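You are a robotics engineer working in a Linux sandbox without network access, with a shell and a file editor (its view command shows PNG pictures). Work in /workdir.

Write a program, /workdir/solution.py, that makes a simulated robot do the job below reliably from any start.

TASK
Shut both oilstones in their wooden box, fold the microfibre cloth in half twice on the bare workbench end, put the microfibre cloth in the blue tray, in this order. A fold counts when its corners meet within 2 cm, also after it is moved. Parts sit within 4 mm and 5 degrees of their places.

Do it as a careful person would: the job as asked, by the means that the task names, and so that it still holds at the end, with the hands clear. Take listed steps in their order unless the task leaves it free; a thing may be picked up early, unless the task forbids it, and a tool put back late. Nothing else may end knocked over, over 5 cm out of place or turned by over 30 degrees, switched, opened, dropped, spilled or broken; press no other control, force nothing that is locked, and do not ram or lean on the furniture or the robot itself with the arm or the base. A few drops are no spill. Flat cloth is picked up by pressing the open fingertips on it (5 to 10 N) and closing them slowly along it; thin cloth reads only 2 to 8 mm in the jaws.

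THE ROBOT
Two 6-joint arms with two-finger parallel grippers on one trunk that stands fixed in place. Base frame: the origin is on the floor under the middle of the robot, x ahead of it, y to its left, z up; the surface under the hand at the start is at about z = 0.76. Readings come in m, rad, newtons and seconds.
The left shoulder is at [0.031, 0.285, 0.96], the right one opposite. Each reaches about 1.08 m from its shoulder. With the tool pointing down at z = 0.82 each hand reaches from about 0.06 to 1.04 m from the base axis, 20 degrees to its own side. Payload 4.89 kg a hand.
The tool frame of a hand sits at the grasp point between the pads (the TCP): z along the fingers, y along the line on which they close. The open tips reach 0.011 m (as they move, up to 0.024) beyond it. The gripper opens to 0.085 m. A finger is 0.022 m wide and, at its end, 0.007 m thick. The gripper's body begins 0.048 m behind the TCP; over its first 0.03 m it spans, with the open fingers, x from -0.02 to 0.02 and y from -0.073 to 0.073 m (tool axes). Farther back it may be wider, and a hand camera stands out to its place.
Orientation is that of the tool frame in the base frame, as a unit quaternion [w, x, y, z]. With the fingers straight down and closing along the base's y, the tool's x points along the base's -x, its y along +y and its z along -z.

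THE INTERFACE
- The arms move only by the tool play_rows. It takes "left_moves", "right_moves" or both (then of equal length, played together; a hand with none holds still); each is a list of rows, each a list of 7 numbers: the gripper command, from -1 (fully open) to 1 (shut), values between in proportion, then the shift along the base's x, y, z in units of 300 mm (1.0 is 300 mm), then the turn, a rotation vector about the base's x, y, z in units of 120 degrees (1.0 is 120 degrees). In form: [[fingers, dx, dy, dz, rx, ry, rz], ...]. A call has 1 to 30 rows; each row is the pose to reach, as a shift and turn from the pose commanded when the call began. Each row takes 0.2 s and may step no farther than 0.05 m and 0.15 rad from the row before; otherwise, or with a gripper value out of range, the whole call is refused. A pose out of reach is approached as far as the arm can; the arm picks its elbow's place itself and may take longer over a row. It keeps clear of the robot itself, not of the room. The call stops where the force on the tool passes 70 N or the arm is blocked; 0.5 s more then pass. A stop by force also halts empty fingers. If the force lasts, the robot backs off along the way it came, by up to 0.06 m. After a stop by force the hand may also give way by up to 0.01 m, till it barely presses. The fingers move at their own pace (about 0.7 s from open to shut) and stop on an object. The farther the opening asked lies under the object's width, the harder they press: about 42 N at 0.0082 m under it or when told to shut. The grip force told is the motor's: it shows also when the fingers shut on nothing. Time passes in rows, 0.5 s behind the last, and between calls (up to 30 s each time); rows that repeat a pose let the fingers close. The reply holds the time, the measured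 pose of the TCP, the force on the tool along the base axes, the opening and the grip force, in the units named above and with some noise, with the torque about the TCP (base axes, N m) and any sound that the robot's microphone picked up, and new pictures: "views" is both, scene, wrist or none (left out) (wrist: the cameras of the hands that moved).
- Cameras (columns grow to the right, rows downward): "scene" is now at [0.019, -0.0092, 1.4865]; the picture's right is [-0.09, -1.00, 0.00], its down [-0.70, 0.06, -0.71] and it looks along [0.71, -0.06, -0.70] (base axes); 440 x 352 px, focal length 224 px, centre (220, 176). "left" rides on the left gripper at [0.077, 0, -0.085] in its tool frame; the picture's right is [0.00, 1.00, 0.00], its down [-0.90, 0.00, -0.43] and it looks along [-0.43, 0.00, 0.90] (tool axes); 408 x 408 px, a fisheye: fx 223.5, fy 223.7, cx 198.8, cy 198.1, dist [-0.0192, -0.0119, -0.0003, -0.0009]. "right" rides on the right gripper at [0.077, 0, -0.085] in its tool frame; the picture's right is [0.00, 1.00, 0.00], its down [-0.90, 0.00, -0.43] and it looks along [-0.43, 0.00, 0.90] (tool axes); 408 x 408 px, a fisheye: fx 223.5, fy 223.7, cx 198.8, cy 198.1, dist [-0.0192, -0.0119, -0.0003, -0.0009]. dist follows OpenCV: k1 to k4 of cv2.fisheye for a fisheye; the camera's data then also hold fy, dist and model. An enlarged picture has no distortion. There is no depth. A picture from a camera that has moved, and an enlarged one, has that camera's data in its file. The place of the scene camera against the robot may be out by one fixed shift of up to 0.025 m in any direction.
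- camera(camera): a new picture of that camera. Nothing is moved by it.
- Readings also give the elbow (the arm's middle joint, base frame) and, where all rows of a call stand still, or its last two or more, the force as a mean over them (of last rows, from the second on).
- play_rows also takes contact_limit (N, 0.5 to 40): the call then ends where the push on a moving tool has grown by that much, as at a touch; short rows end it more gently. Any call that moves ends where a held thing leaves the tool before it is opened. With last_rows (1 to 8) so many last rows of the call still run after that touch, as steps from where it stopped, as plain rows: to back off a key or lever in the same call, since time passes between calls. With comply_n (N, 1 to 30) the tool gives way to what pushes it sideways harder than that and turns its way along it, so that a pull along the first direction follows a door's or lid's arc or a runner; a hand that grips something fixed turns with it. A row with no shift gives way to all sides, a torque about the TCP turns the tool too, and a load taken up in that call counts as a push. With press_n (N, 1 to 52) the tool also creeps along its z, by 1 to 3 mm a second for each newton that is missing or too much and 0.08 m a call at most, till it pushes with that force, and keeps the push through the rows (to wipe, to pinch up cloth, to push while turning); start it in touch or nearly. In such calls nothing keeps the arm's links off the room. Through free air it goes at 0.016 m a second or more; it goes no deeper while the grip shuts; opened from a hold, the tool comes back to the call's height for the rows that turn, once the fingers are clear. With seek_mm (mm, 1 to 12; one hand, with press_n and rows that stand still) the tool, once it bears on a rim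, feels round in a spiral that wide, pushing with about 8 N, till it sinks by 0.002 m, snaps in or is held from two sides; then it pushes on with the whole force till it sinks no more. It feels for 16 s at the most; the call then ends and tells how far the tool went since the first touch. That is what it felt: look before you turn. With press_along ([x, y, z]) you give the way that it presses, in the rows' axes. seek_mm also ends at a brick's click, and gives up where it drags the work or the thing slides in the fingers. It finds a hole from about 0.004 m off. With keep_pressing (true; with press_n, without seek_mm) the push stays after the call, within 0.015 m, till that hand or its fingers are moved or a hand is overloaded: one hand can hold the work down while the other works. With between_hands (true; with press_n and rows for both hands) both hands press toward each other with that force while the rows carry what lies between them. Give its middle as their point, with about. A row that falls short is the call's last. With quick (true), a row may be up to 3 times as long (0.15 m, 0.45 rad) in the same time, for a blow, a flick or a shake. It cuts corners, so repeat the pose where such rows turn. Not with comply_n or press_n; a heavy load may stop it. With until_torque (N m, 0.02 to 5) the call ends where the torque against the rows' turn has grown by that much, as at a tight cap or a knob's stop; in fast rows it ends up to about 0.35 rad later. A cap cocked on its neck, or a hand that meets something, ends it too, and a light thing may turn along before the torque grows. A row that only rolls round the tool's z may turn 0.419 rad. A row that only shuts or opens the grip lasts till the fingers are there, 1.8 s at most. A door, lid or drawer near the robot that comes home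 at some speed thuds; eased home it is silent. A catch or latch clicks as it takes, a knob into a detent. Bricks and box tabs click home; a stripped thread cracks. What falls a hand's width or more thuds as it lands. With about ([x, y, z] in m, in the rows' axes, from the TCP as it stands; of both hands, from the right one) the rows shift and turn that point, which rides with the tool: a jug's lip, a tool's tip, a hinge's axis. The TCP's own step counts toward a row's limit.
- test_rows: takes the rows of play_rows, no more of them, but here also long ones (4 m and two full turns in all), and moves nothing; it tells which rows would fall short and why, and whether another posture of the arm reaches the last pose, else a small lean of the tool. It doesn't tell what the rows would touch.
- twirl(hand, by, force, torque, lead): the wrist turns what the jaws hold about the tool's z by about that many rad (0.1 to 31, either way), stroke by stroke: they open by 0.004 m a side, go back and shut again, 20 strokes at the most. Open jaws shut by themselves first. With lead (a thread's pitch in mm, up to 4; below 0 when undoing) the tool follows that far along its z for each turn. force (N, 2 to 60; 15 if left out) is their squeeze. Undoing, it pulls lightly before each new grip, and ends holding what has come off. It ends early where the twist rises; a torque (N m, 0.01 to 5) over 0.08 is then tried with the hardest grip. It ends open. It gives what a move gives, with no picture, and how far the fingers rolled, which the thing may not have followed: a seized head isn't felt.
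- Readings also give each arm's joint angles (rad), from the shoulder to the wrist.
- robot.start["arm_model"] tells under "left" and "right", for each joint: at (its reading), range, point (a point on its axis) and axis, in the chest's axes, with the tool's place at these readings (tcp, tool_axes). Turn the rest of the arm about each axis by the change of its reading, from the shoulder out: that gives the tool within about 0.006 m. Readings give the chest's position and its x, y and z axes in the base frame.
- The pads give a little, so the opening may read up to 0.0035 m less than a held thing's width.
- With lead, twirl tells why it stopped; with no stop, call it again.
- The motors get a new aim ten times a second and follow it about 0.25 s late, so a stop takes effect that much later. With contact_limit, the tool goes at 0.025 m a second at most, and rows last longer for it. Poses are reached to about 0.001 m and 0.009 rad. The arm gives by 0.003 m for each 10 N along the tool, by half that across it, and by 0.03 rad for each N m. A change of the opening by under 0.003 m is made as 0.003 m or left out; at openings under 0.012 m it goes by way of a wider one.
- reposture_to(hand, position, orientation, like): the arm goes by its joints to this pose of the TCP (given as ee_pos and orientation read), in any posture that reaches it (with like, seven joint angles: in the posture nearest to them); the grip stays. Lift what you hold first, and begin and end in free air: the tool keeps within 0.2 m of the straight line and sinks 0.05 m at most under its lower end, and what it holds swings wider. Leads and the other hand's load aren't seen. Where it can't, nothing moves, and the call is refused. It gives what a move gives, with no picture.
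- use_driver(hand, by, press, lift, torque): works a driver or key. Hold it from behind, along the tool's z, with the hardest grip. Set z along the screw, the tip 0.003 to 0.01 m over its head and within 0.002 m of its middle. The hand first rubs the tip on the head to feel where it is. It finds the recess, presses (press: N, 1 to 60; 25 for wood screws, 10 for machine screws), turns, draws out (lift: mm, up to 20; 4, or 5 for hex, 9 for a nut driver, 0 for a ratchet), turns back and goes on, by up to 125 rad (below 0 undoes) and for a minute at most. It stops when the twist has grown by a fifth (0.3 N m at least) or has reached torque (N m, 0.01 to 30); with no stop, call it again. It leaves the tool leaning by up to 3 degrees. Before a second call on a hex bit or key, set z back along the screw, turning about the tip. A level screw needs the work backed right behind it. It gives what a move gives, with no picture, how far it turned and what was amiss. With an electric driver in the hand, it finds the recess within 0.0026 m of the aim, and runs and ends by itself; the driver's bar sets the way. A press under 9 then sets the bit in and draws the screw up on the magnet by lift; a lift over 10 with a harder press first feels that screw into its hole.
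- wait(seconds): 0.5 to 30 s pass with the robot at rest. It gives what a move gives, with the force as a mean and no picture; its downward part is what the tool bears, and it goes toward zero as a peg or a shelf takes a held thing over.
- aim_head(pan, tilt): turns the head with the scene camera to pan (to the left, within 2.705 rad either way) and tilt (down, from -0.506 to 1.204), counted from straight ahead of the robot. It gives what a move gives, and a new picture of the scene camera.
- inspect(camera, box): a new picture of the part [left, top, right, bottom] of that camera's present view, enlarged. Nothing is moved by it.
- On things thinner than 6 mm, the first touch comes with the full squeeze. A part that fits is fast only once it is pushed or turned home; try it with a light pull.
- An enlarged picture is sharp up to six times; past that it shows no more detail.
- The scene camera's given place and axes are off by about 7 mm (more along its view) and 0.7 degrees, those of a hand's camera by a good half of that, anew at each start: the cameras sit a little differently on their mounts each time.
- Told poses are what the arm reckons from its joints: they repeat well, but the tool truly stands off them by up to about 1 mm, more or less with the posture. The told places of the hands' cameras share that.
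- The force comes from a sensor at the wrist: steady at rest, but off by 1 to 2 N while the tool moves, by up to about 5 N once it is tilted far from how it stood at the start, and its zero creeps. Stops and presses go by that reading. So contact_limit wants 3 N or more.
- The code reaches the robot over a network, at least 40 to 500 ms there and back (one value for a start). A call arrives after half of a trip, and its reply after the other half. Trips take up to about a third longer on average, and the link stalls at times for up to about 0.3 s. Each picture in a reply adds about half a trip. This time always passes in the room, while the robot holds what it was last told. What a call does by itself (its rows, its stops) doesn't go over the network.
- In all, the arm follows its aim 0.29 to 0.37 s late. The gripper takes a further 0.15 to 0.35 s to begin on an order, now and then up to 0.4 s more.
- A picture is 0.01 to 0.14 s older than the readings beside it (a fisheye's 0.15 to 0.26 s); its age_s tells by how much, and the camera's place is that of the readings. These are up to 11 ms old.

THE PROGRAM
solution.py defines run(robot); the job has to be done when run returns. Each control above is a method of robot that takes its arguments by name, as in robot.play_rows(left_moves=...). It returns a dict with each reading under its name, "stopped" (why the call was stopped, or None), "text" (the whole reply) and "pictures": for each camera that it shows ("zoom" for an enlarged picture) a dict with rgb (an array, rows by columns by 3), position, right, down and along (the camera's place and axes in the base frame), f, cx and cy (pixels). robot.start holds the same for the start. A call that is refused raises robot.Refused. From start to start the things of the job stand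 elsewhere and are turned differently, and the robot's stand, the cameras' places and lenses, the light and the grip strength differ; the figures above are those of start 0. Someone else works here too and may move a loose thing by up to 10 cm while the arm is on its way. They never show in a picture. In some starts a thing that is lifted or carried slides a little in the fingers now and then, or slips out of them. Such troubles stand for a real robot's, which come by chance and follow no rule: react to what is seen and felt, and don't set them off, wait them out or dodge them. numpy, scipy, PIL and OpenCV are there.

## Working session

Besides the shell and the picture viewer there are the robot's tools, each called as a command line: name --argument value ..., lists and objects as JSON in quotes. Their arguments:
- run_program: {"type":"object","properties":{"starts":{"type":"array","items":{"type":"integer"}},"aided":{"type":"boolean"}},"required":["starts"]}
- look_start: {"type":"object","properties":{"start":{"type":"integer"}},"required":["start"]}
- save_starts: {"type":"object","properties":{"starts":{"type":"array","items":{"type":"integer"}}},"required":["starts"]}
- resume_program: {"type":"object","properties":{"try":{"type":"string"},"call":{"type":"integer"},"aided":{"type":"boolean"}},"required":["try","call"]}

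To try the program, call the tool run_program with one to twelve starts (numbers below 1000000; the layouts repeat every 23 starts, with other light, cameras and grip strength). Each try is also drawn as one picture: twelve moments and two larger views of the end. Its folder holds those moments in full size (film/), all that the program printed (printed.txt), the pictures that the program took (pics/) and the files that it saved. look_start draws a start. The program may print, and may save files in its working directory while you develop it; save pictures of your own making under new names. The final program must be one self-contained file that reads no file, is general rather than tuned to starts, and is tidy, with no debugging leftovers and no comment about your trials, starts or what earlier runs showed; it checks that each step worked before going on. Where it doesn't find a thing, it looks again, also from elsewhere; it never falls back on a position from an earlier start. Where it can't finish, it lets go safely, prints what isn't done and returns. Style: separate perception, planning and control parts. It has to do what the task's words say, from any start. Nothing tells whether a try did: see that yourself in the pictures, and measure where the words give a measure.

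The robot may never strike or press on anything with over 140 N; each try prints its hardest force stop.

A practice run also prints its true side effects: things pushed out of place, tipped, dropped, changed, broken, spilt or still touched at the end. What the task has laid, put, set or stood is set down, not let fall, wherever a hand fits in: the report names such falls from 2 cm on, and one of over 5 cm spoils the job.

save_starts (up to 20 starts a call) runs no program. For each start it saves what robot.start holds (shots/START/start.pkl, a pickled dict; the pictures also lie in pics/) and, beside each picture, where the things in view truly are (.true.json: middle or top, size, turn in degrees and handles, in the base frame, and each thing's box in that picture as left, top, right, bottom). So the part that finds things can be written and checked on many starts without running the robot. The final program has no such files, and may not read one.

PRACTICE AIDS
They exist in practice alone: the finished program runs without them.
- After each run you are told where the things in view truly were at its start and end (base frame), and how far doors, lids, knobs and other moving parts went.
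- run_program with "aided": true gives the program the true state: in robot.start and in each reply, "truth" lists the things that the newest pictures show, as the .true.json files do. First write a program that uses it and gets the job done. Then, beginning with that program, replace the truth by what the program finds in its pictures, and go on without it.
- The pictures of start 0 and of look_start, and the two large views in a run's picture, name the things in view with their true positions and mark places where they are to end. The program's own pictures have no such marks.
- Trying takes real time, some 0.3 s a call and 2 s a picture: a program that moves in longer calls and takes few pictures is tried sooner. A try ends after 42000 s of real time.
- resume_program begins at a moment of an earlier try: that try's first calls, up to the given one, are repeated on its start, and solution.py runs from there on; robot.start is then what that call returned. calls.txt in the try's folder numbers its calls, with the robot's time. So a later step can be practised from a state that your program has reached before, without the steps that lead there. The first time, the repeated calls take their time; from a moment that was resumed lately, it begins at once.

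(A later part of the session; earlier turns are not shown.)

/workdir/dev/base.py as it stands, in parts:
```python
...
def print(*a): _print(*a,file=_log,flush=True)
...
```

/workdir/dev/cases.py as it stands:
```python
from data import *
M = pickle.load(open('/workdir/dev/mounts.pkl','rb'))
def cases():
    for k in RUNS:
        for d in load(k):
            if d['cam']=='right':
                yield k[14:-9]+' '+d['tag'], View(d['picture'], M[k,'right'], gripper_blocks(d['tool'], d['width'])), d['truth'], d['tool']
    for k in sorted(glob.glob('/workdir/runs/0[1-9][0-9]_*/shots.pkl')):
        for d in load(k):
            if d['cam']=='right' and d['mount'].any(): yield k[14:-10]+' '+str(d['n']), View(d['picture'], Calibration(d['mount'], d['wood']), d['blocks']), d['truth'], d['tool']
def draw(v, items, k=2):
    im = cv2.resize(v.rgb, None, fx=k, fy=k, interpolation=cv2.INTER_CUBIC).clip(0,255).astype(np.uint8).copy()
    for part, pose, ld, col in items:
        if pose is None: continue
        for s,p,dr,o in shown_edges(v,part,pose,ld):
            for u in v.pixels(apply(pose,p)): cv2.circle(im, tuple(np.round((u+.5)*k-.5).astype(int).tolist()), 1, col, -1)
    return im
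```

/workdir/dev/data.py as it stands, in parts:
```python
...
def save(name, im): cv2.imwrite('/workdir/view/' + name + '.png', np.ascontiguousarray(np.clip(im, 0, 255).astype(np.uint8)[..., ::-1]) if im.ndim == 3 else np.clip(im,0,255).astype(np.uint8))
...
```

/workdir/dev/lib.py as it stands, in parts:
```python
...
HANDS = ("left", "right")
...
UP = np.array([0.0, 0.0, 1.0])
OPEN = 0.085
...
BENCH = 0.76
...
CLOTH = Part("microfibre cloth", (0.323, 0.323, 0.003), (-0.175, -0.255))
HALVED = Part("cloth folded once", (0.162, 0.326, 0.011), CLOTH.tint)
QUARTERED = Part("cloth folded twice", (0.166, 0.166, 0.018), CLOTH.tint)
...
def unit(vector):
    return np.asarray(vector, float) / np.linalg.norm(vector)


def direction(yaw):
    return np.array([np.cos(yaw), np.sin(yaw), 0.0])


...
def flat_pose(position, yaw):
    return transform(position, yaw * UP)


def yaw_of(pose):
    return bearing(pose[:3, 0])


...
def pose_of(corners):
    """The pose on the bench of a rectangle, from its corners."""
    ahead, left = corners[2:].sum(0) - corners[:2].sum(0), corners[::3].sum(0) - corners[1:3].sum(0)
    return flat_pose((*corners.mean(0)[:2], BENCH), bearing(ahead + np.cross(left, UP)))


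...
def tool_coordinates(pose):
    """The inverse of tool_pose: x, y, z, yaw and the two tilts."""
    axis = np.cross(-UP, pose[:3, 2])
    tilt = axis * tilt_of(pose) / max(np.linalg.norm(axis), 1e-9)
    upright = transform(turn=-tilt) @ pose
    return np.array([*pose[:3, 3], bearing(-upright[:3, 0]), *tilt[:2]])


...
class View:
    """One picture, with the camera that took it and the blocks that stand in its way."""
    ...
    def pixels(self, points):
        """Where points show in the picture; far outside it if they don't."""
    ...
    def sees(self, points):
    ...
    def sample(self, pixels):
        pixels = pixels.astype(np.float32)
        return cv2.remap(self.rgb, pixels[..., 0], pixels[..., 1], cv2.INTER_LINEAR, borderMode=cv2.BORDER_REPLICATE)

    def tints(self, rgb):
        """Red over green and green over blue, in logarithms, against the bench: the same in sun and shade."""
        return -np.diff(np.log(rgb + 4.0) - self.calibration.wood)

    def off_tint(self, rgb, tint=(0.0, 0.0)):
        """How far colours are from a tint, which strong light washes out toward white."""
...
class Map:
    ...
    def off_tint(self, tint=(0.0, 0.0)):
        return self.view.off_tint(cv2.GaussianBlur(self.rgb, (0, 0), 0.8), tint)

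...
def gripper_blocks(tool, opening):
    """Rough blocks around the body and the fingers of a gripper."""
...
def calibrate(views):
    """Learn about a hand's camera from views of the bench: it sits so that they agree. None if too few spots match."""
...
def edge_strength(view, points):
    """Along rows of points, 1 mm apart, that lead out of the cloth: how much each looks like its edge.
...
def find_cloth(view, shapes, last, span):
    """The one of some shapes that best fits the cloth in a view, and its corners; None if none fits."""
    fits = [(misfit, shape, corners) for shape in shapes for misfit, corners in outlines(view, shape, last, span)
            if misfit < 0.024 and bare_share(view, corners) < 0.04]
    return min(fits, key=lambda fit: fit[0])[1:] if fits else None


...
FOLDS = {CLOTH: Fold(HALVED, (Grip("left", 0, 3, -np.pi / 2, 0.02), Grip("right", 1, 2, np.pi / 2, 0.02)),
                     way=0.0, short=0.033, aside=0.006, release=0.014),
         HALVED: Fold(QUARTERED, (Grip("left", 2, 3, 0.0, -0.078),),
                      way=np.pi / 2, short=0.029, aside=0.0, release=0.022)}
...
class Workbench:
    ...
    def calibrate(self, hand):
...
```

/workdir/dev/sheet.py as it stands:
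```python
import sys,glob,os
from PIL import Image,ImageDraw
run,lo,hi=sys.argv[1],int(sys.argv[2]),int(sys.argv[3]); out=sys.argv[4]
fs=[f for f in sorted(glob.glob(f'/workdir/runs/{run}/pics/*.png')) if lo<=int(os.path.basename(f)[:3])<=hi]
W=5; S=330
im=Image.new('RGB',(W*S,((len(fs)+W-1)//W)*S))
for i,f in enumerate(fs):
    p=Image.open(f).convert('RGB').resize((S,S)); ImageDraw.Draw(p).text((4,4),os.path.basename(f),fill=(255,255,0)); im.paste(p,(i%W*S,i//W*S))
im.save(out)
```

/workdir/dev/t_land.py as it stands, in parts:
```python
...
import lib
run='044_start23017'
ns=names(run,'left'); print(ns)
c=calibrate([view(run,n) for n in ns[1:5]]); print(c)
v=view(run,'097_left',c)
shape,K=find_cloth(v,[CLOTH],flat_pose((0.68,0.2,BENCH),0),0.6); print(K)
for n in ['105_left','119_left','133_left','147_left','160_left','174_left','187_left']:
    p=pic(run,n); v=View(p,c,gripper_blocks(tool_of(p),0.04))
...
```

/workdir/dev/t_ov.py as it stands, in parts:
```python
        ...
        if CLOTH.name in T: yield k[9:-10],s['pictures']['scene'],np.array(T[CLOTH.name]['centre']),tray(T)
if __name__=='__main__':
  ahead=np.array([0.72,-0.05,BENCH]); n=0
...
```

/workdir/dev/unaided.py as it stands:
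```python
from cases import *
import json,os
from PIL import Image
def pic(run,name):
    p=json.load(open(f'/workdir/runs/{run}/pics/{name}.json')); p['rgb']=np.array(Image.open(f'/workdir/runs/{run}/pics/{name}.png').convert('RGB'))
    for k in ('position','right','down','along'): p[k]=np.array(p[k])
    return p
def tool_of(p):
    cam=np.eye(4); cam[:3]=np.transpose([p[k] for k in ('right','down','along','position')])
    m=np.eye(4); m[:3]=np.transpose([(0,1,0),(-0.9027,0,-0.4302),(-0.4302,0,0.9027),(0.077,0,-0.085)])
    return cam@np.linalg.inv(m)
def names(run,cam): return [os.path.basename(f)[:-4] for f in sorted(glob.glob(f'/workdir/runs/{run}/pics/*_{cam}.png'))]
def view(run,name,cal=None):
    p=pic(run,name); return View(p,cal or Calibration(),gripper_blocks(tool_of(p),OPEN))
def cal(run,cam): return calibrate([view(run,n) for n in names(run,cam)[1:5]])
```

```bash
cd /workdir/dev && cat > t_land2.py <<'EOF'
from unaided import *
run='044_start23017'
ns=names(run,'left')
c=calibrate([view(run,n) for n in ns[1:5]])
v=view(run,'097_left',c)
shape,K=find_cloth(v,[CLOTH],flat_pose((0.68,0.2,BENCH),0),0.6)
ims=[]
for n,w in (('099_left',OPEN),('105_left',0.04)):
    p=pic(run,n); v=View(p,c,gripper_blocks(tool_of(p),w))
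    corner=K[0]; way=unit(K[3]-K[0]); outward=-np.cross(way,UP); reach=0.03
    steps, offsets = np.arange(0.010, 0.085, 0.002), np.arange(-reach - 0.006, reach + 0.006, 0.001)
    pts=corner + steps[:, None, None] * way + offsets[:, None] * outward
    rgb=cv2.GaussianBlur(v.sample(v.pixels(pts)), (0, 0), 1.0)
    t=v.tints(rgb); off=v.off_tint(rgb,CLOTH.tint); s=abs(edge_strength(v,pts)); seen=v.sees(pts)
    np.set_printoptions(linewidth=220,precision=2,suppress=True)
    print(n); print(t[20,::4].T); print(off[20,::4]); print(rgb[20,::4].T.astype(int)); print(seen.mean(0)[::4])
    row=[rgb*2, np.dstack([off*800]*3), np.dstack([s*255]*3), np.dstack([seen*255.]*3)]
    ims.append(np.hstack([cv2.resize(np.clip(x,0,255).astype(np.uint8),None,fx=5,fy=10,interpolation=cv2.INTER_NEAREST) for x in row]))
Image.fromarray(np.vstack(ims)).save('/workdir/view/x.png')
EOF
python t_land2.py; cd ..; for s in 23013 23018 23019 23020 23022 23024; do echo $s $(ls runs/044_start$s/pics | grep png | sed 's/.png//; s/_right/r/; s/_left/l/; s/_scene/s/' | tr '\n' ' '); done
```

```text
099_left
[[-0.21 -0.21 -0.2  -0.2  -0.21 -0.22 -0.22 -0.2  -0.09 -0.08 -0.07 -0.09 -0.1  -0.1  -0.11 -0.11 -0.12 -0.12]
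 [-0.35 -0.34 -0.34 -0.34 -0.34 -0.35 -0.37 -0.34 -0.18 -0.16 -0.15 -0.16 -0.16 -0.16 -0.16 -0.17 -0.18 -0.19]]
[0.03 0.02 0.03 0.03 0.02 0.02 0.04 0.03 0.04 0.05 0.06 0.04 0.03 0.03 0.02 0.02 0.   0.  ]
[[66 66 65 65 65 66 66 54 49 56 61 62 57 58 57 54 59 56]
 [65 65 64 63 65 66 67 54 42 48 52 54 50 50 51 48 53 50]
 [68 69 67 67 68 71 72 57 37 42 45 47 43 44 44 42 47 45]]
[1. 1. 1. 1. 1. 1. 1. 1. 1. 1. 1. 1. 1. 1. 1. 1. 1. 1.]
105_left
[[-0.25 -0.24 -0.25 -0.25 -0.24 -0.25 -0.28 -0.25 -0.14 -0.13 -0.13 -0.12 -0.12 -0.11 -0.1  -0.11 -0.11 -0.12]
 [-0.4  -0.4  -0.4  -0.4  -0.39 -0.4  -0.42 -0.4  -0.21 -0.22 -0.2  -0.18 -0.18 -0.18 -0.17 -0.18 -0.18 -0.18]]
[0.07 0.07 0.07 0.07 0.06 0.07 0.1  0.07 0.   0.02 0.   0.   0.   0.01 0.02 0.01 0.01 0.01]
[[69 67 53 33 25 38 41 54 35 41 45 49 53 53 57 59 63 69]
 [71 68 55 34 26 40 44 56 32 37 41 44 47 47 50 52 56 62]
 [80 76 62 39 29 45 51 63 29 34 37 39 42 42 44 46 50 55]]
[0.37 0.34 0.5  0.53 0.55 0.82 0.84 0.87 1.   1.   1.   1.   1.   1.   1.   1.   1.   1.  ]
23013 000l 000r 000s 001s 005r 007r 010r 012r 015r 017r 020r 023r 031r 040r 043r 046r 054r 066r 068r 071r 078r 087r 091l 093l 096l 098l 101l 103l 104r 109l 110r 115l 116r 124l 126l 129l 133l 140l 143r 146r 148r 152r 161r 163r
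23018 000l 000r 000s 001s 005r 007r 010r 012r 015r 017r 020r 022r 030r 042r 044r 047r 057r 060r 068r 081r 084r 087r 094r 102r 107l 109l 111l 114l 116l 119l 120r 124l 125r 130l 131r 139l 141l 144l 148l 155l 158r 161r 163r 167r 176r 178r
23019 000l 000r 000s 001s 005r 007r 010r 012r 015r 017r 020r 022r 030r 039r 042r 044r 054r 057r 065r 074r 076r 079r 086r 095r 099l 101l 103l 106l 108l 111l 112r 116l 117r 122l 123r 131l 133l 136l 140l 147l 150r 153r 155r 159r 168r 170r
23020 000l 000r 000s 001s 005r 007r 010r 012r 015r 017r 020r 022r 025r 027r 035r 049r 052r 054r 062r 071r 074r 076r 084r 092r 096l 098l 101l 103l 106l 108l 109r 114l 115r 120l 121r 129l 131l 134l 138l 145l 148r 151r 153r 157r 166r 168r
23022 000l 000r 000s 001s 005r 007r 010r 012r 015r 017r 020r 022r 030r 045r 047r 050r 060r 063r 071r 080r 082r 085r 092r 101r 105l 107l 109l 112l 114l 117l 118r 122l 123r 128l 129r 137l 139l 142l 146l 153l 156r 159r 161r 165r 174r 176r
23024 000l 000r 000s 001s 005r 007r 010r 012r 015r 017r 020r 022r 030r 039r 041r 044r 051r 067r 081r 084r 086r 094r 102r 106l 108l 111l 113l 116l 118l 119r 124l 125r 130l 131r 138l 140l 144l 147l 154l 158r 160r 162r 167r 175r 177r
```

View /workdir/view/x.png

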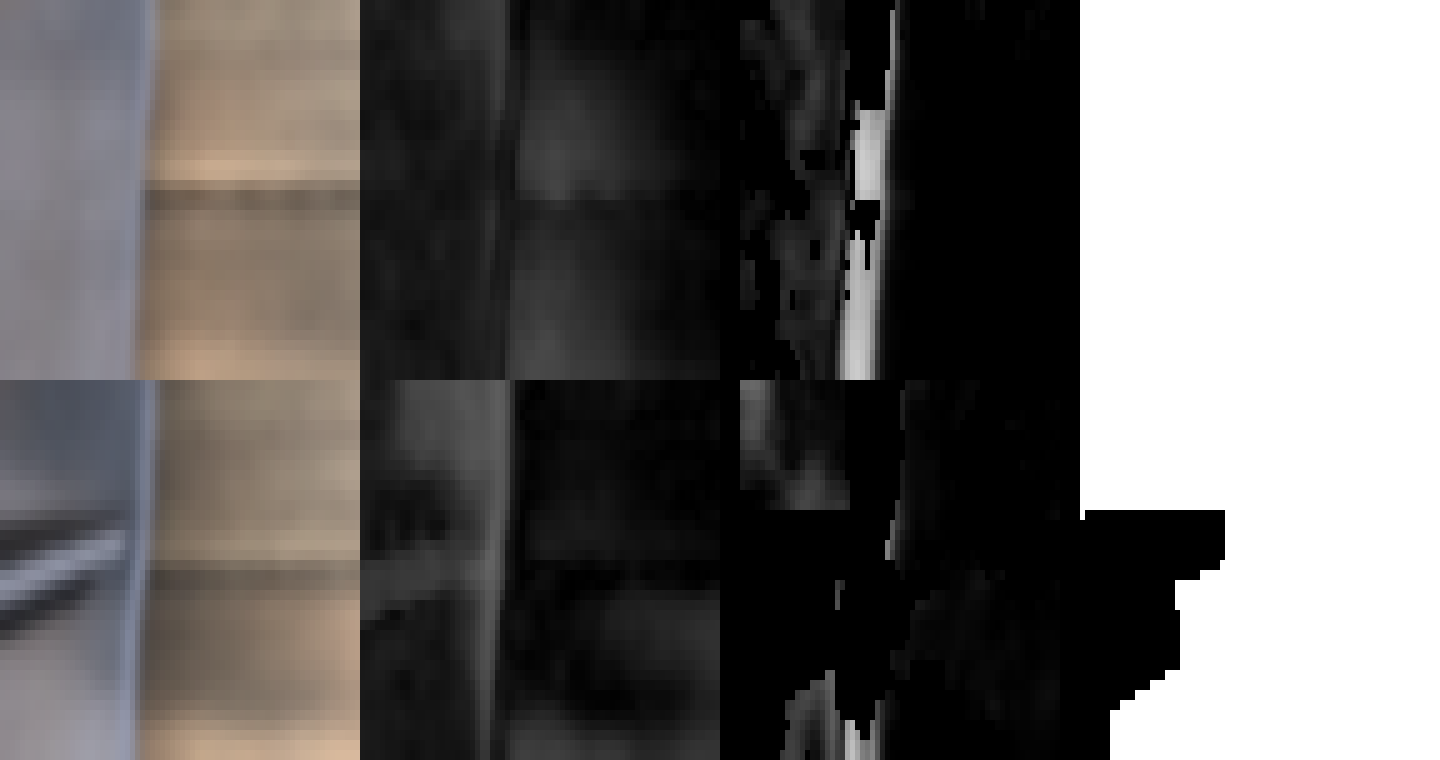

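```bash
cd /workdir && python dev/sheet.py 044_start23018 20 102 view/a.png && python dev/sheet.py 044_start23024 20 102 view/b.png && python dev/sheet.py 044_start23022 20 101 view/c.png; for s in 23018 23024 23022; do echo == $s; sed -n 15,85p runs/044_start$s/calls.txt | awk '{printf "%s:%s%s ", $1, $2, ($4=="camera"?"C":"")} END {print ""}'; done
```

```text
== 23018
15:32.1 16:32.3C 17:35.0 18:35.1C 19:36.7 20:39.0 21:41.0 22:42.9 23:46.7 24:46.9C 25:50.6 26:52.4 27:53.8 28:56.0 29:57.5 30:59.2 31:60.6 32:63.1 33:63.2C 34:66.7 35:66.8C 36:69.5 37:69.6C 38:71.8 39:74.1 40:76.1 41:77.9 42:80.1 43:81.6 44:84.0 45:84.2C 46:86.8 47:86.9C 48:88.9 49:91.2 50:93.9 51:95.8 52:99.0 53:99.2C 54:102.2 55:103.9 56:105.4 57:107.1 58:108.5 59:110.8 60:112.3 61:114.2 62:115.6 63:118.1 64:118.2C 65:121.7 66:121.8C 67:124.5 68:124.6C 69:126.2 70:128.5 71:130.5 72:132.4 73:135.6 74:135.8C 75:138.7 76:141.0 77:142.5 78:144.4 79:145.8 80:148.3 81:148.4C 82:153.0 83:156.5 84:156.6C 85:160.2 
== 23024
15:29.1 16:29.3C 17:31.6 18:31.7C 19:33.1 20:35.2 21:37.7 22:39.5 23:41.8 24:41.9C 25:45.5 26:47.6 27:48.9 28:50.6 29:51.9 30:54.2 31:54.4C 32:57.4 33:57.5C 34:60.0 35:60.1C 36:62.2 37:64.3 38:66.0 39:67.7 40:70.8 41:70.9C 42:74.0 43:75.5 44:76.8 45:78.3 46:79.6 47:81.1 48:82.4 49:83.9 50:85.2 51:86.8 52:88.3 53:90.0 54:90.1C 55:93.1 56:94.8 57:96.1 58:97.8 59:99.1 60:101.2 61:102.7 62:104.4 63:105.7 64:108.0 65:108.1C 66:111.2 67:111.3C 68:113.6 69:113.8C 70:115.2 71:117.4 72:119.3 73:121.0 74:124.1 75:124.2C 76:127.0 77:129.2 78:130.6 79:132.4 80:133.8 81:136.1 82:136.2C 83:140.4 84:143.9 85:144.0C 
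== 23022
15:32.4 16:32.7C 17:35.5 18:35.7C 19:38.0 20:40.3 21:42.2 22:44.1 23:47.5 24:47.8C 25:51.1 26:52.9 27:54.4 28:56.3 29:57.8 30:60.0 31:61.5 32:63.3 33:64.9 34:67.4 35:67.7C 36:71.0 37:71.2C 38:73.8 39:74.0C 40:75.6 41:77.9 42:80.6 43:82.2 44:84.2 45:85.8 46:88.3 47:88.5C 48:91.3 49:91.6C 50:94.1 51:96.4 52:98.3 53:100.1 54:103.0 55:103.3C 56:106.7 57:109.0 58:110.5 59:112.4 60:113.8 61:116.3 62:116.6C 63:119.9 64:120.2C 65:122.9 66:123.1C 67:125.4 68:127.6 69:130.3 70:132.2 71:135.2 72:135.4C 73:138.6 74:141.0 75:142.6 76:144.5 77:146.0 78:148.5 79:148.8C 80:153.4 81:157.0 82:157.2C 83:160.9 84:161.1C 85:164.7 
```

View /workdir/view/a.png

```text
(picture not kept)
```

```bash
cd /workdir && md5sum solution.py && python dev/sheet.py 044_start23020 20 92 view/d.png && python dev/sheet.py 044_start23019 20 95 view/e.png && python - <<'EOF'
from PIL import Image
for out,(a,b) in {'f':('b','c'),'g':('d','e')}.items():
    A,B=[Image.open(f'/workdir/view/{k}.png') for k in (a,b)]
    im=Image.new('RGB',(A.width,A.height+B.height)); im.paste(A,(0,0)); im.paste(B,(0,A.height)); im.resize((im.width*3//4,im.height*3//4)).save(f'/workdir/view/{out}.png')
EOF
```

```text
164136ae271c2dc3902b6cc5a5d19cb9  solution.py
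```

View /workdir/view/f.png

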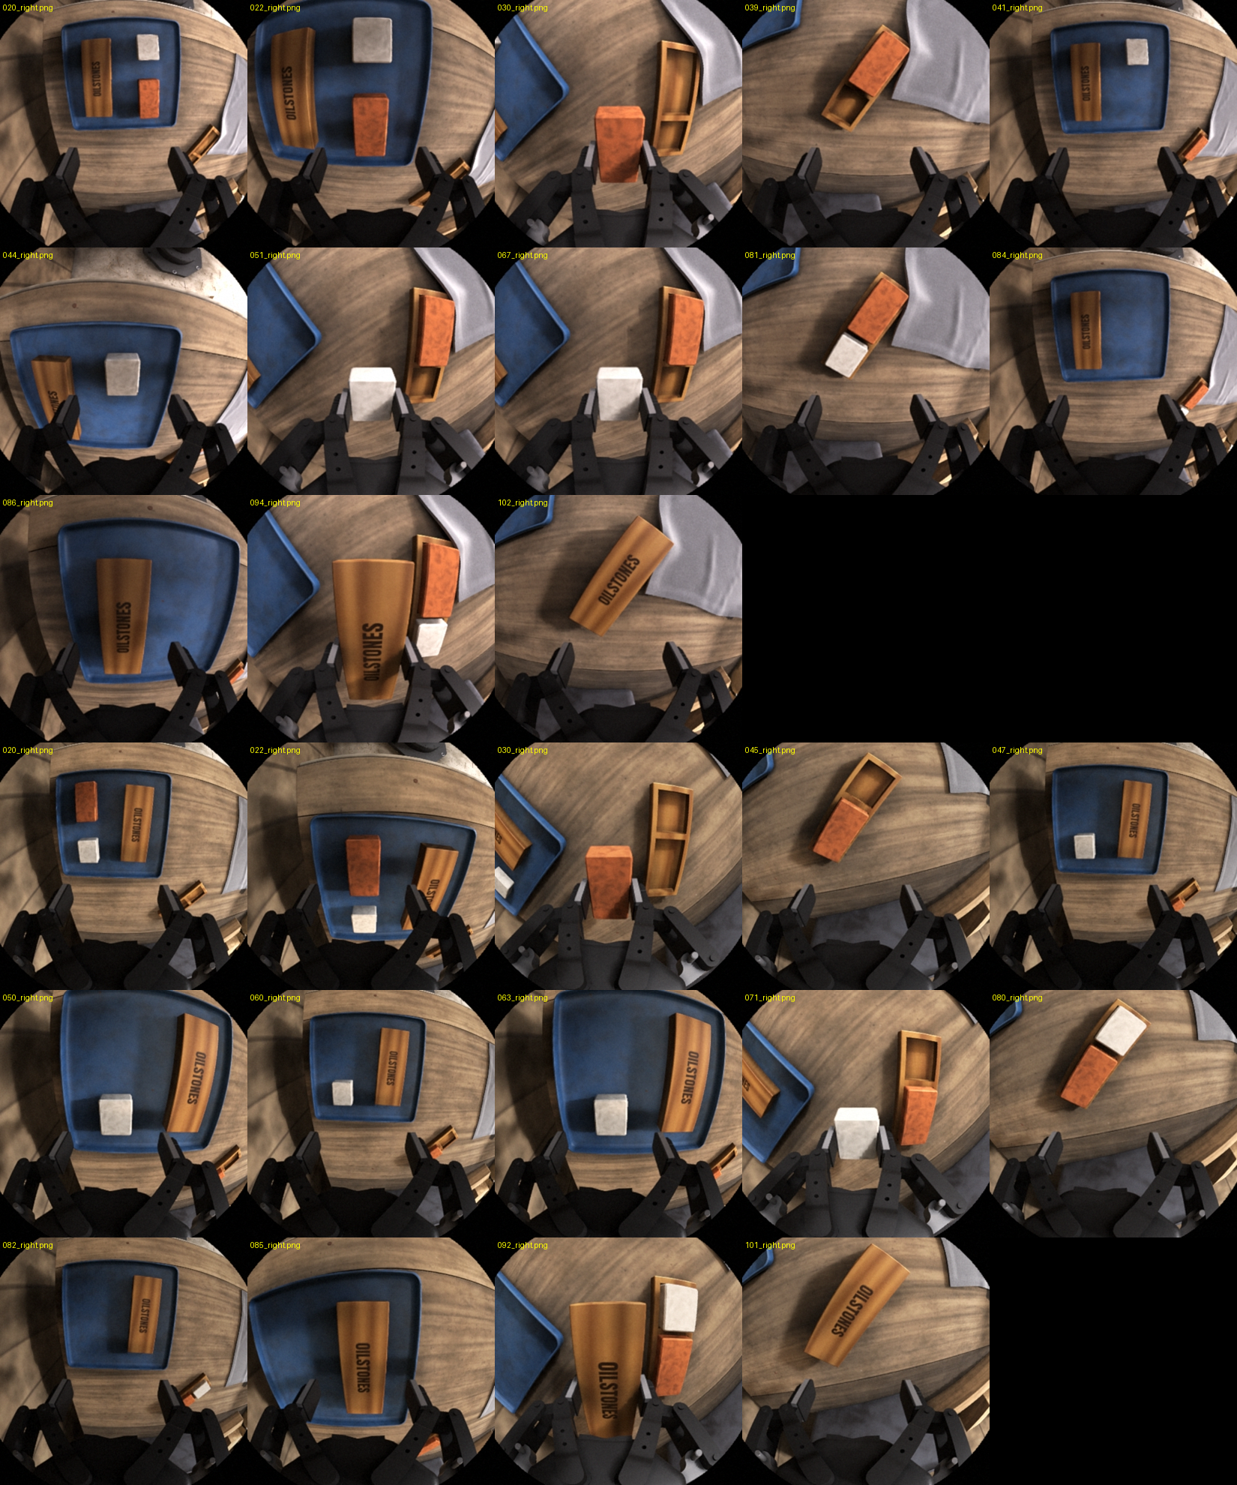

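```bash
cd /workdir && cat src/d2_cloth.py | head -40; cat dev/t_es5.py | head -60; ls runs | sed 's/_start.*//' | uniq -c | tr '\n' ' '; ls runs/*/shots.pkl | sed 's/_start.*//' | uniq -c | tr '\n' ' '; nproc
```

```text
def edge_strength(view, points):
    """Along rows of points, 1 mm apart, that lead out of the cloth: how much each looks like its edge.

    Light and shade hardly change a tint, so the edge is the first step in tint on the way out.
    The steps are complex numbers, so that those of a true edge add up and those of the grain cancel."""
    rgb = cv2.GaussianBlur(view.sample(view.pixels(points)), (0, 0), 1.0)
    tints, off = view.tints(rgb) @ (1, 1j), view.off_tint(rgb, CLOTH.tint)
    step = ndimage.gaussian_filter1d(tints, 1.5, axis=1, order=1)
    strayed = np.pad(abs(tints[:, 14:] - tints[:, :-14]), ((0, 0), (14, 0)))
    within = bell(np.roll(off + 0.5 * np.maximum.accumulate(strayed, axis=1), 4, axis=1), 0.1)
    leaving = np.roll(off, -4, axis=1) > np.roll(off, 4, axis=1)
    seen = ndimage.minimum_filter1d(view.sees(points), 9, axis=1, mode="constant")
    return step / np.hypot(abs(step), 0.025) * within * leaving * seen


def cloth_edge(view, start, way, outward, reach):
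    """The likeliest straight edge of the cloth from near a point along a way: (a point, its way, its strength)."""
    steps, offsets = np.arange(0.010, 0.085, 0.002), np.arange(-reach - 0.006, reach + 0.006, 0.001)
    strength = edge_strength(view, start + steps[:, None, None] * way + offsets[:, None] * outward)
    rows, columns = np.indices(strength.shape)
    slopes, rises = np.linspace(-0.3, 0.3, 31), (steps[:, None] - steps.mean()) / 0.001
    scores = [ndimage.map_coordinates(strength, [rows, columns + slope * rises], order=1).mean(0) for slope in slopes]
    scores = abs(ndimage.gaussian_filter(scores, 1.0)) * bell(slopes, 0.6)[:, None]
    i, j = np.unravel_index(scores.argmax(), scores.shape)
    EDGE_SCORES.append(round(float(scores[i, j]), 2))
    return start + steps.mean() * way + offsets[j] * outward, unit(way + slopes[i] * outward), scores[i, j]


def cloth_corner(view, corners, index, evidence):
    """Where one of the cloth's corners truly is, given all four roughly; None if its edges show too weakly."""
    corner = corners[index]
    ways = [unit(corners[(index + side) % 4] - corner) for side in (1, -1)]
    for reach in (0.030, 0.008):
        edges = [cloth_edge(view, corner, way, side * np.cross(way, UP), reach) for way, side in zip(ways, (1, -1))]
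        (first, second), ways, strengths = zip(*edges)
        if min(strengths) < evidence:
            return None
        corner = first + ways[0] * np.cross(second - first, ways[1])[2] / np.cross(*ways)[2]
    return corner

from cases import *
import sys
ims=[]
for a in sys.argv[1:]:
    run,n=a.split(':')
    d={d['n']:d for d in load(f'/workdir/runs/{run}/shots.pkl')}[int(n)]
    v=View(d['picture'],Calibration(d['mount'],d['wood']),d['blocks'])
    K=np.array(d['truth'][CLOTH.name]['own_corners']); c=K.mean(0); K[:,2]=BENCH+.003
    sc=[]
    for i in range(4): lib.EDGE_SCORES.clear(); x=cloth_corner(v,K,i,0); sc.append((list(lib.EDGE_SCORES),r((x-K[i])[:2])))
    print(a,sc,[r((p-pose_of(K))[:2,3]) for p in patches(v,CLOTH,c,.5)[:2]])
    m=Map(v,c,BENCH+.003,.46,.00115); im=m.rgb.copy()*(.6+.4*m.seen[...,None])
    t=v.tints(cv2.GaussianBlur(m.rgb,(0,0),1.3))
    ims+=[im,m.off_tint(CLOTH.tint)*2000,(-t[...,0]+.05)*900,(-t[...,1]+.05)*900]
save('out',grid(ims,4))
      1 003       1 004       3 005       1 006       1 007       1 008       1 009       1 010       1 011       2 012       8 013       2 014       4 015      12 016       1 017       2 018       8 019      12 020       6 021       1 022      12 023       3 024       1 025       1 026       1 027       1 028       1 029       1 030       1 031       1 032      12 033       1 034      12 035       2 036       3 037      12 038       1 039       1 040       1 041       1 042       1 043      12 044       2 runs/014       4 runs/015      12 runs/016       2 runs/018       8 runs/019      12 runs/020       6 runs/021       1 runs/022      12 runs/023       3 runs/024       1 runs/025       1 runs/026       1 runs/027       1 runs/028       1 runs/029       1 runs/030       1 runs/031       1 runs/032      12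 runs/033       1 runs/034       2 runs/036       3 runs/037       1 runs/039       1 runs/040       1 runs/041       1 runs/042       1 runs/043 2
```

```bash
cd /workdir && cat src/h_cloth.py; cat dev/data.py | head -30; cat dev/t_cl4.py | head -50; grep -l "lib.py" dev/*.py dev/*.sh *.sh 2>/dev/null; ls
```

```text
class Folding:
    """Both hands fold the cloth, and the right one tows it into the tray."""

    def __init__(self, rig, bench):
        self.rig, self.bench = rig, bench
        self.front = None       # how near to the robot the bench is known to reach

    def fold_twice(self):
        """Fold the cloth in half, looking before and after each fold, till it lies folded twice."""
        rig, bench = self.rig, self.bench
        rig.park("right")
        bench.calibrate("left")
        shape, corners = bench.outline("left", CLOTH)
        self.front = min(corners[:, 0].min(), corners_of(TRAY, bench.poses[TRAY])[:, 0].min())
        for _ in range(8):
            fold, shapes = FOLDS[shape], [shape]
            if self.take_edge(fold, corners):
                shapes.append(fold.result)
                corners = corners - GATHERED * direction(yaw_of(pose_of(corners)) + fold.way)
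                try:
                    self.lay_over(fold, self.draw_back(corners) if shape is CLOTH else corners)
                except Trouble:
                    log('TROUBLE cloth lost')
                    rig.stand_down()
            rig.park("right")
            shape, corners = bench.outline("left", *shapes)
            if shape is QUARTERED:
                rig.park("left")
                return
        raise Trouble("the cloth does not stay in the fingers")

    def put_away(self):
        """Tow the folded cloth, looking before and after, till it lies in the tray."""
        bench = self.bench
        bench.locate(BOX)
        for _ in range(5):
            bench.locate(TRAY, 0.28)
            _, corners = bench.outline("right", QUARTERED)
            log('in tray', r(apply(np.linalg.inv(bench.poses[TRAY]), corners)[:, :2]))
            if overlaps(TRAY, bench.poses[TRAY], corners.mean(0), -QUARTERED.size[0] / 2):
                return
            self.tow(corners)
        raise Trouble("the cloth does not come to lie in the tray")

    def holds(self, hand):
        return self.rig.width(hand) > 0.0015

    def sight(self, hand, corners, index, within, evidence=0.25):
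        """Where a hand's camera shows a corner of the cloth, if that is near where it should be; else None."""
        corner = cloth_corner(self.rig.look(hand), corners, index, evidence)
        log('  sight', hand, index, None if corner is None else (r(corner[:2]), r((corner - corners[index])[:2]), 'ERR', corner_error(corner)), edge_scores())
        return corner if corner is not None and np.linalg.norm(corner - corners[index]) < within else None

    def pinch(self, poses, corners, landmarks, opening):
        """Set open fingers down astride an edge of the cloth and pinch it up. True if all hands hold it.

        Each hand first makes sure, by its landmark among the corners, that the cloth is still there."""
        rig, hands = self.rig, list(poses)
        rig.move_together({hand: [shifted(poses[hand], (corners[0, 2] - BENCH + 0.013) * UP)] for hand in hands},
                          opening, settle=1)
        for hand in hands:
            rig.feel(hand, shifted(poses[hand], -0.007 * UP), 3.5)
            log('  touch', hand, r(rig.tool(hand)[2, 3] - fingertip(opening) - BENCH))
        if all(self.sight(hand, corners, landmarks[hand], 0.02, 0.12) is not None for hand in hands):
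            rig.pinch(hands)
            log('  pinched', [r(rig.width(hand)) for hand in hands])
            if all(map(self.holds, hands)):
                return True
        log('TROUBLE no pinch')
        rig.withdraw(hands, opening)
        return False

    def carry(self, paths):
        """Carry the cloth along paths, by hand. True if all hands got there with it."""
        stopped = self.rig.play({hand: [(self.rig.arms[hand].within(pose, spare=0.002), 0.0) for pose in path]
                                 for hand, path in paths.items()})
        log('  carried', [r(self.rig.width(hand)) for hand in paths])
        return not stopped and all(map(self.holds, paths))

    def take_edge(self, fold, corners):
        """Look closely at the edge that is to go over, and pinch it up. True if that worked."""
        yaw = yaw_of(pose_of(corners))
        above = {grip.hand: fold_pose(fold, grip, yaw, corners[grip.corner], 0.012, 0.07) for grip in fold.grips}
        self.rig.travel(above, OPEN)
        seen = {grip: self.sight(grip.hand, corners, grip.corner, 0.015) for grip in fold.grips}
        if any(corner is None for corner in seen.values()):
            return False
        poses = {grip.hand: fold_pose(fold, grip, yaw, (corner + corners[grip.corner]) / 2, 0.014, 0.0)
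                 for grip, corner in seen.items()}
        return self.pinch(poses, corners, {grip.hand: grip.corner for grip in fold.grips}, 0.04)

    def draw_back(self, corners):
        """Draw the open cloth toward the robot, clear of what stands behind it. Gives its corners."""
        aims = self.rig.aims
        pull = -np.clip(0.13 + corners[:, 0].min() - self.front, 0.0, 0.18) * pose_of(corners)[:3, 0]
        shifts = (0.0 * UP, 0.01 * UP, pull + 0.015 * UP)
        if not self.carry({hand: route([shifted(aims[hand], shift) for shift in shifts], 0.015) for hand in HANDS}):
            raise Trouble("the cloth was lost or held up on its way")
        return corners + pull

    def lay_over(self, fold, corners):
        """Carry the pinched edge over to the opposite one, aiming anew on the way, and let go."""
        rig, yaw = self.rig, yaw_of(pose_of(corners))
        starts, aside = dict(rig.aims), fold.aside * direction(yaw + fold.way + np.pi / 2)
        targets = {grip: corners[grip.target] for grip in fold.grips}

        def paths(part):
            ends = {grip.hand: fold_pose(fold, grip, yaw, at + aside, -fold.short, fold.release)
                    for grip, at in targets.items()}
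            return {hand: arch(starts[hand], end)[part] for hand, end in ends.items()}

        if self.carry(paths(slice(14))):
            for grip in fold.grips:
                seen = self.sight(grip.hand, corners, grip.target, 0.03)
                targets[grip] = targets[grip] if seen is None else seen
            if self.carry(paths(slice(14, None))):
                self.stroke_out([grip.hand for grip in fold.grips], direction(yaw + fold.way))
                self.bench.poses[CLOTH] = shifted(pose_of(corners), CLOTH.size[0] / 4 * direction(yaw + fold.way))
                return
        raise Trouble("the cloth was lost or held up on its way")

    def stroke_out(self, hands, way):
        """Let go of a fold, and pass the fingers low over its edge, which the pinch may have left standing."""
        rig, strokes = self.rig, (0.008 * UP, 0.008 * UP + 0.045 * way, 0.08 * UP + 0.055 * way)
        rig.set_jaws(hands, 0.04)
        rig.move_together({hand: [shifted(rig.aims[hand], stroke) for stroke in strokes] for hand in hands}, step=0.014)

    def tow(self, corners):
        """Pinch the folded cloth by the edge that faces the tray, and draw it along the bench and over the rim."""
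        rig, bench, arm = self.rig, self.bench, self.rig.arms["right"]
        cloth, tray = pose_of(corners), bench.poses[TRAY]
        heading = nearest_angle(yaw_of(cloth), bearing((tray - cloth)[:3, 3]), np.pi / 2)
        edge = np.argsort(corners @ direction(heading))[2:]
        point = corners[edge].mean(0) - 0.018 * direction(heading)
        yaw = nearest_angle(heading + np.pi / 2, arm.outward(point), np.pi)
        grip = arm.within(scoop_pose(point, yaw, heading), spare=0.002)
        landmark = min(edge, key=lambda end: corners[end] @ direction(yaw))
        middles, headings = plan_tow(cloth[:3, 3], heading, tray, bench.poses[BOX], self.front)
        rig.travel({"right": arm.within(shifted(grip, 0.07 * UP))}, OPEN)
        if self.pinch({"right": grip}, corners, {"right": landmark}, 0.056):
            self.carry({"right": tow_poses(rig.aims["right"], middles, headings)})
            rig.withdraw(["right"], 0.05, 0.08)
            yaw = yaw_of(cloth) + tool_coordinates(rig.aims["right"])[3] - yaw
            bench.poses[CLOTH] = flat_pose(rig.aims["right"][:3, 3] - 0.052 * direction(headings[-1]), yaw)


def run(robot):
    """Do the job step by step; where a step cannot be done, let go and tell what is left."""
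    rig = Rig(robot)
    bench = Workbench(rig)
    packing, folding = Packing(rig, bench), Folding(rig, bench)
    steps = [("find the things", bench.survey),
             ("put the long oilstone in the box", partial(packing.pack, LONG_STONE)),
             ("put the short oilstone in the box", partial(packing.pack, SHORT_STONE)),
             ("shut the box", partial(packing.pack, LID)),
             ("fold the cloth twice", folding.fold_twice),
             ("put the cloth in the tray", folding.put_away)]
    try:
        while steps:
            steps[0][1]()
            log('STEP', steps[0][0], robot.n, rig.reading['time_s'])
            del steps[0]
    except (Trouble, robot.Refused) as trouble:
        print(f"Stopped: {trouble}.")
        log('TROUBLE stopped', trouble)
    finally:
        print(f"Not done: {'; '.join(name for name, _ in steps)}." if steps else "All done.")
        log('FAILED' if steps else 'DONE', rig.reading['time_s'])
        with suppress(Trouble):
            rig.stand_down()
import pickle, glob, sys, numpy as np, cv2
sys.path.insert(0, '/workdir/dev')
def build():
    src = ''.join(open(f).read() for f in sorted(glob.glob('/workdir/src/*.py')))
    open('/workdir/dev/lib.py', 'w').write(src)
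build()
import lib
lib.log = lambda *a: None
lib.r = lambda *a: 0
from lib import *
RUNS = sorted(glob.glob('/workdir/runs/01[23]_*/data.pkl'))
def load(k): return pickle.load(open(k, 'rb'))
def save(name, im): cv2.imwrite('/workdir/view/' + name + '.png', np.ascontiguousarray(np.clip(im, 0, 255).astype(np.uint8)[..., ::-1]) if im.ndim == 3 else np.clip(im,0,255).astype(np.uint8))
def grid(ims, cols):
    ims = [np.dstack([i] * 3) if i.ndim == 2 else i for i in ims]
    h = max(i.shape[0] for i in ims); w = max(i.shape[1] for i in ims)
    out = np.zeros((h * -(-len(ims) // cols), w * cols, 3), np.float32)
    for k, i in enumerate(ims): out[k // cols * h:k // cols * h + i.shape[0], k % cols * w:k % cols * w + i.shape[1]] = i
    return out
def r(x, k=1000): return np.round(np.asarray(x) * k, 1).tolist()
def true_pose(truth, part):
    t = truth[part.name]
    return flat_pose([t['centre'][0], t['centre'][1], t['centre'][2] - part.size[2] / 2], np.radians(t['yaw']))
from cases import *
import sys
from multiprocessing import Pool
def one(k):
    rows=[]
    for d in load(k):
        if d['cam']=='scene' or not d['mount'].any() or CLOTH.name not in d['truth'] or d['tool'][2,3]<.93: continue
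        t=d['truth'][CLOTH.name]; K=np.array(t['own_corners']); c=np.array(t['centre'])
        if np.linalg.norm((d['tool'][:3,3]-c)[:2])>.17: continue
        shape=CLOTH if np.linalg.norm(K[0]-K[3])>.3 else HALVED if np.linalg.norm(K[0]-K[1])>.3 else QUARTERED
        if shape is CLOTH and d['cam']!='left': continue
        v=View(d['picture'],Calibration(d['mount'],d['wood']),d['blocks'])
        tag=shape.name+(' tray' if c[1]<-.2 else '')
        for sh in (CLOTH,HALVED,QUARTERED):
            if sh is not shape and c[1]<-.2: continue
            C=cloth_outline(v,sh,flat_pose(c+(.006,.008,0),.05),.4)
            if sh is not shape:
                if C is not None: print('FALSE',k[14:-10],d['n'],tag,sh.name)
                continue
            if C is None: print('NONE',k[14:-10],d['n'],tag); continue
            three=np.linalg.norm(C[0]-C[1]+C[2]-C[3])<1e-9
            err=max(np.linalg.norm((C-p)[:,:2],axis=1).min() for p in K)
            rows.append((tag,misshape(shape,C),three,np.linalg.norm((C.mean(0)-c)[:2]),err))
            if misshape(shape,C)>.015: print(k[14:-10],d['n'],tag,r(misshape(shape,C)),r(err))
    return rows
rows=sum(Pool(4).map(one,sorted(glob.glob('/workdir/runs/0[12][0-9]_*/shots.pkl'))),[])
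for tag in sorted({x[0] for x in rows}):
    R=[x for x in rows if x[0]==tag]
    print(tag,len(R),'misshape',r(np.percentile([x[1] for x in R],[50,90,100])),'three',sum(x[2] for x in R),'centre',r(max(x[3] for x in R)),'err',r(np.percentile([x[4] for x in R],[50,90,100])))
dev/data.py
dev
pics
runs
shots
solution.py
src
src_backup_033
start0
view
```

```bash
cd /workdir/dev && cat > clothset.py <<'EOF'
# collects the cloth-stage views of all full runs, with reference corners, into clothset.pkl
from unaided import *
from multiprocessing import Pool
def views_of(run):
    """(name, cam, picture, calibration) from the left calibration on"""
    fs=[os.path.basename(f)[:-4] for f in sorted(glob.glob(f'/workdir/runs/{run}/pics/*.png')) if 'scene' not in f and '/000_' not in f]
    left=[n for n in fs if 'left' in n]
    if len(left)<6: return []
    cals={c:cal(run,c) for c in HANDS}
    if None in cals.values(): return []
    return [(n,n[4:],pic(run,n),cals[n[4:]]) for n in fs[fs.index(left[4]):]]
def one(run):
    out=[]; last=flat_pose((0.68,0.2,BENCH),0); shape=CLOTH; K=None; since=0
    for n,cam,p,c in views_of(run):
        tool=tool_of(p); z=tool[2,3]
        if z>0.93:
            v=View(p,c,gripper_blocks(tool,OPEN))
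            if cam=='left':
                shapes=[CLOTH] if K is None else [shape]+([FOLDS[shape].result] if shape in FOLDS else [])
                guess=last
                if K is not None and shape in FOLDS: guess=flat_pose((*(tool[:2,3]-(0.04,0)),BENCH),yaw_of(last))
            else:
                shapes=[QUARTERED]; guess=flat_pose((*(tool[:2,3]-(0.043,0)),BENCH),yaw_of(last))
                if abs(p['position'][2]-BENCH-0.283)>0.0015 or shape is not QUARTERED: continue
            f=find_cloth(v,shapes,guess,0.5)
            out.append(dict(run=run,n=n,kind='wide',p=p,c=c,w=OPEN,shapes=[s.name for s in shapes],guess=guess,old=None if f is None else (f[0].name,f[1])))
            if f: shape,K=f; last=pose_of(K); since=0
        elif K is not None:
            since+=1
            if shape is CLOTH and since<=4: idx=0 if cam=='left' else 1
            elif shape is HALVED and since<=2: idx=2
            elif shape is QUARTERED and z<0.82:
                yaw=tool_coordinates(tool)[3]; edge=np.argsort(np.linalg.norm((K-tool[:3,3])[:,:2],axis=1))[:2]; idx=min(edge,key=lambda e:K[e]@direction(yaw))
            else: continue
            w=OPEN if z>0.82 else 0.056 if shape is QUARTERED else 0.04
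            out.append(dict(run=run,n=n,kind=('above ' if z>0.82 else 'touch ')+shape.name,p=p,c=c,w=w,K=K,idx=idx))
    return out
if __name__=='__main__':
    runs=[os.path.basename(d) for k in ('023','033','035','038','044') for d in sorted(glob.glob(f'/workdir/runs/{k}_start*'))]
    S=sum(Pool(2).map(one,runs),[])
    for d in S: d['c']=(d['c'].mount,d['c'].wood)
    pickle.dump(S,open('/workdir/dev/clothset.pkl','wb'))
    from collections import Counter
    print(Counter(d['kind'] for d in S)); print([(d['run'],d['n']) for d in S if d['kind']=='wide' and d['old'] is None])
EOF
OMP_NUM_THREADS=1 timeout 570 python clothset.py
```

```text
Counter({'wide': 259, 'above microfibre cloth': 130, 'touch microfibre cloth': 124, 'touch cloth folded twice': 60, 'above cloth folded once': 59, 'touch cloth folded once': 59})
[('023_start48', '163_right'), ('038_start4612', '098_left'), ('038_start4612', '101_left'), ('038_start4613', '152_left'), ('038_start4613', '154_left'), ('038_start4613', '156_left'), ('038_start4613', '158_left'), ('038_start4613', '160_left'), ('038_start4613', '163_left'), ('038_start4613', '182_right'), ('038_start4613', '201_right'), ('038_start4613', '215_left'), ('038_start4613', '217_left'), ('038_start4613', '219_left')]
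```

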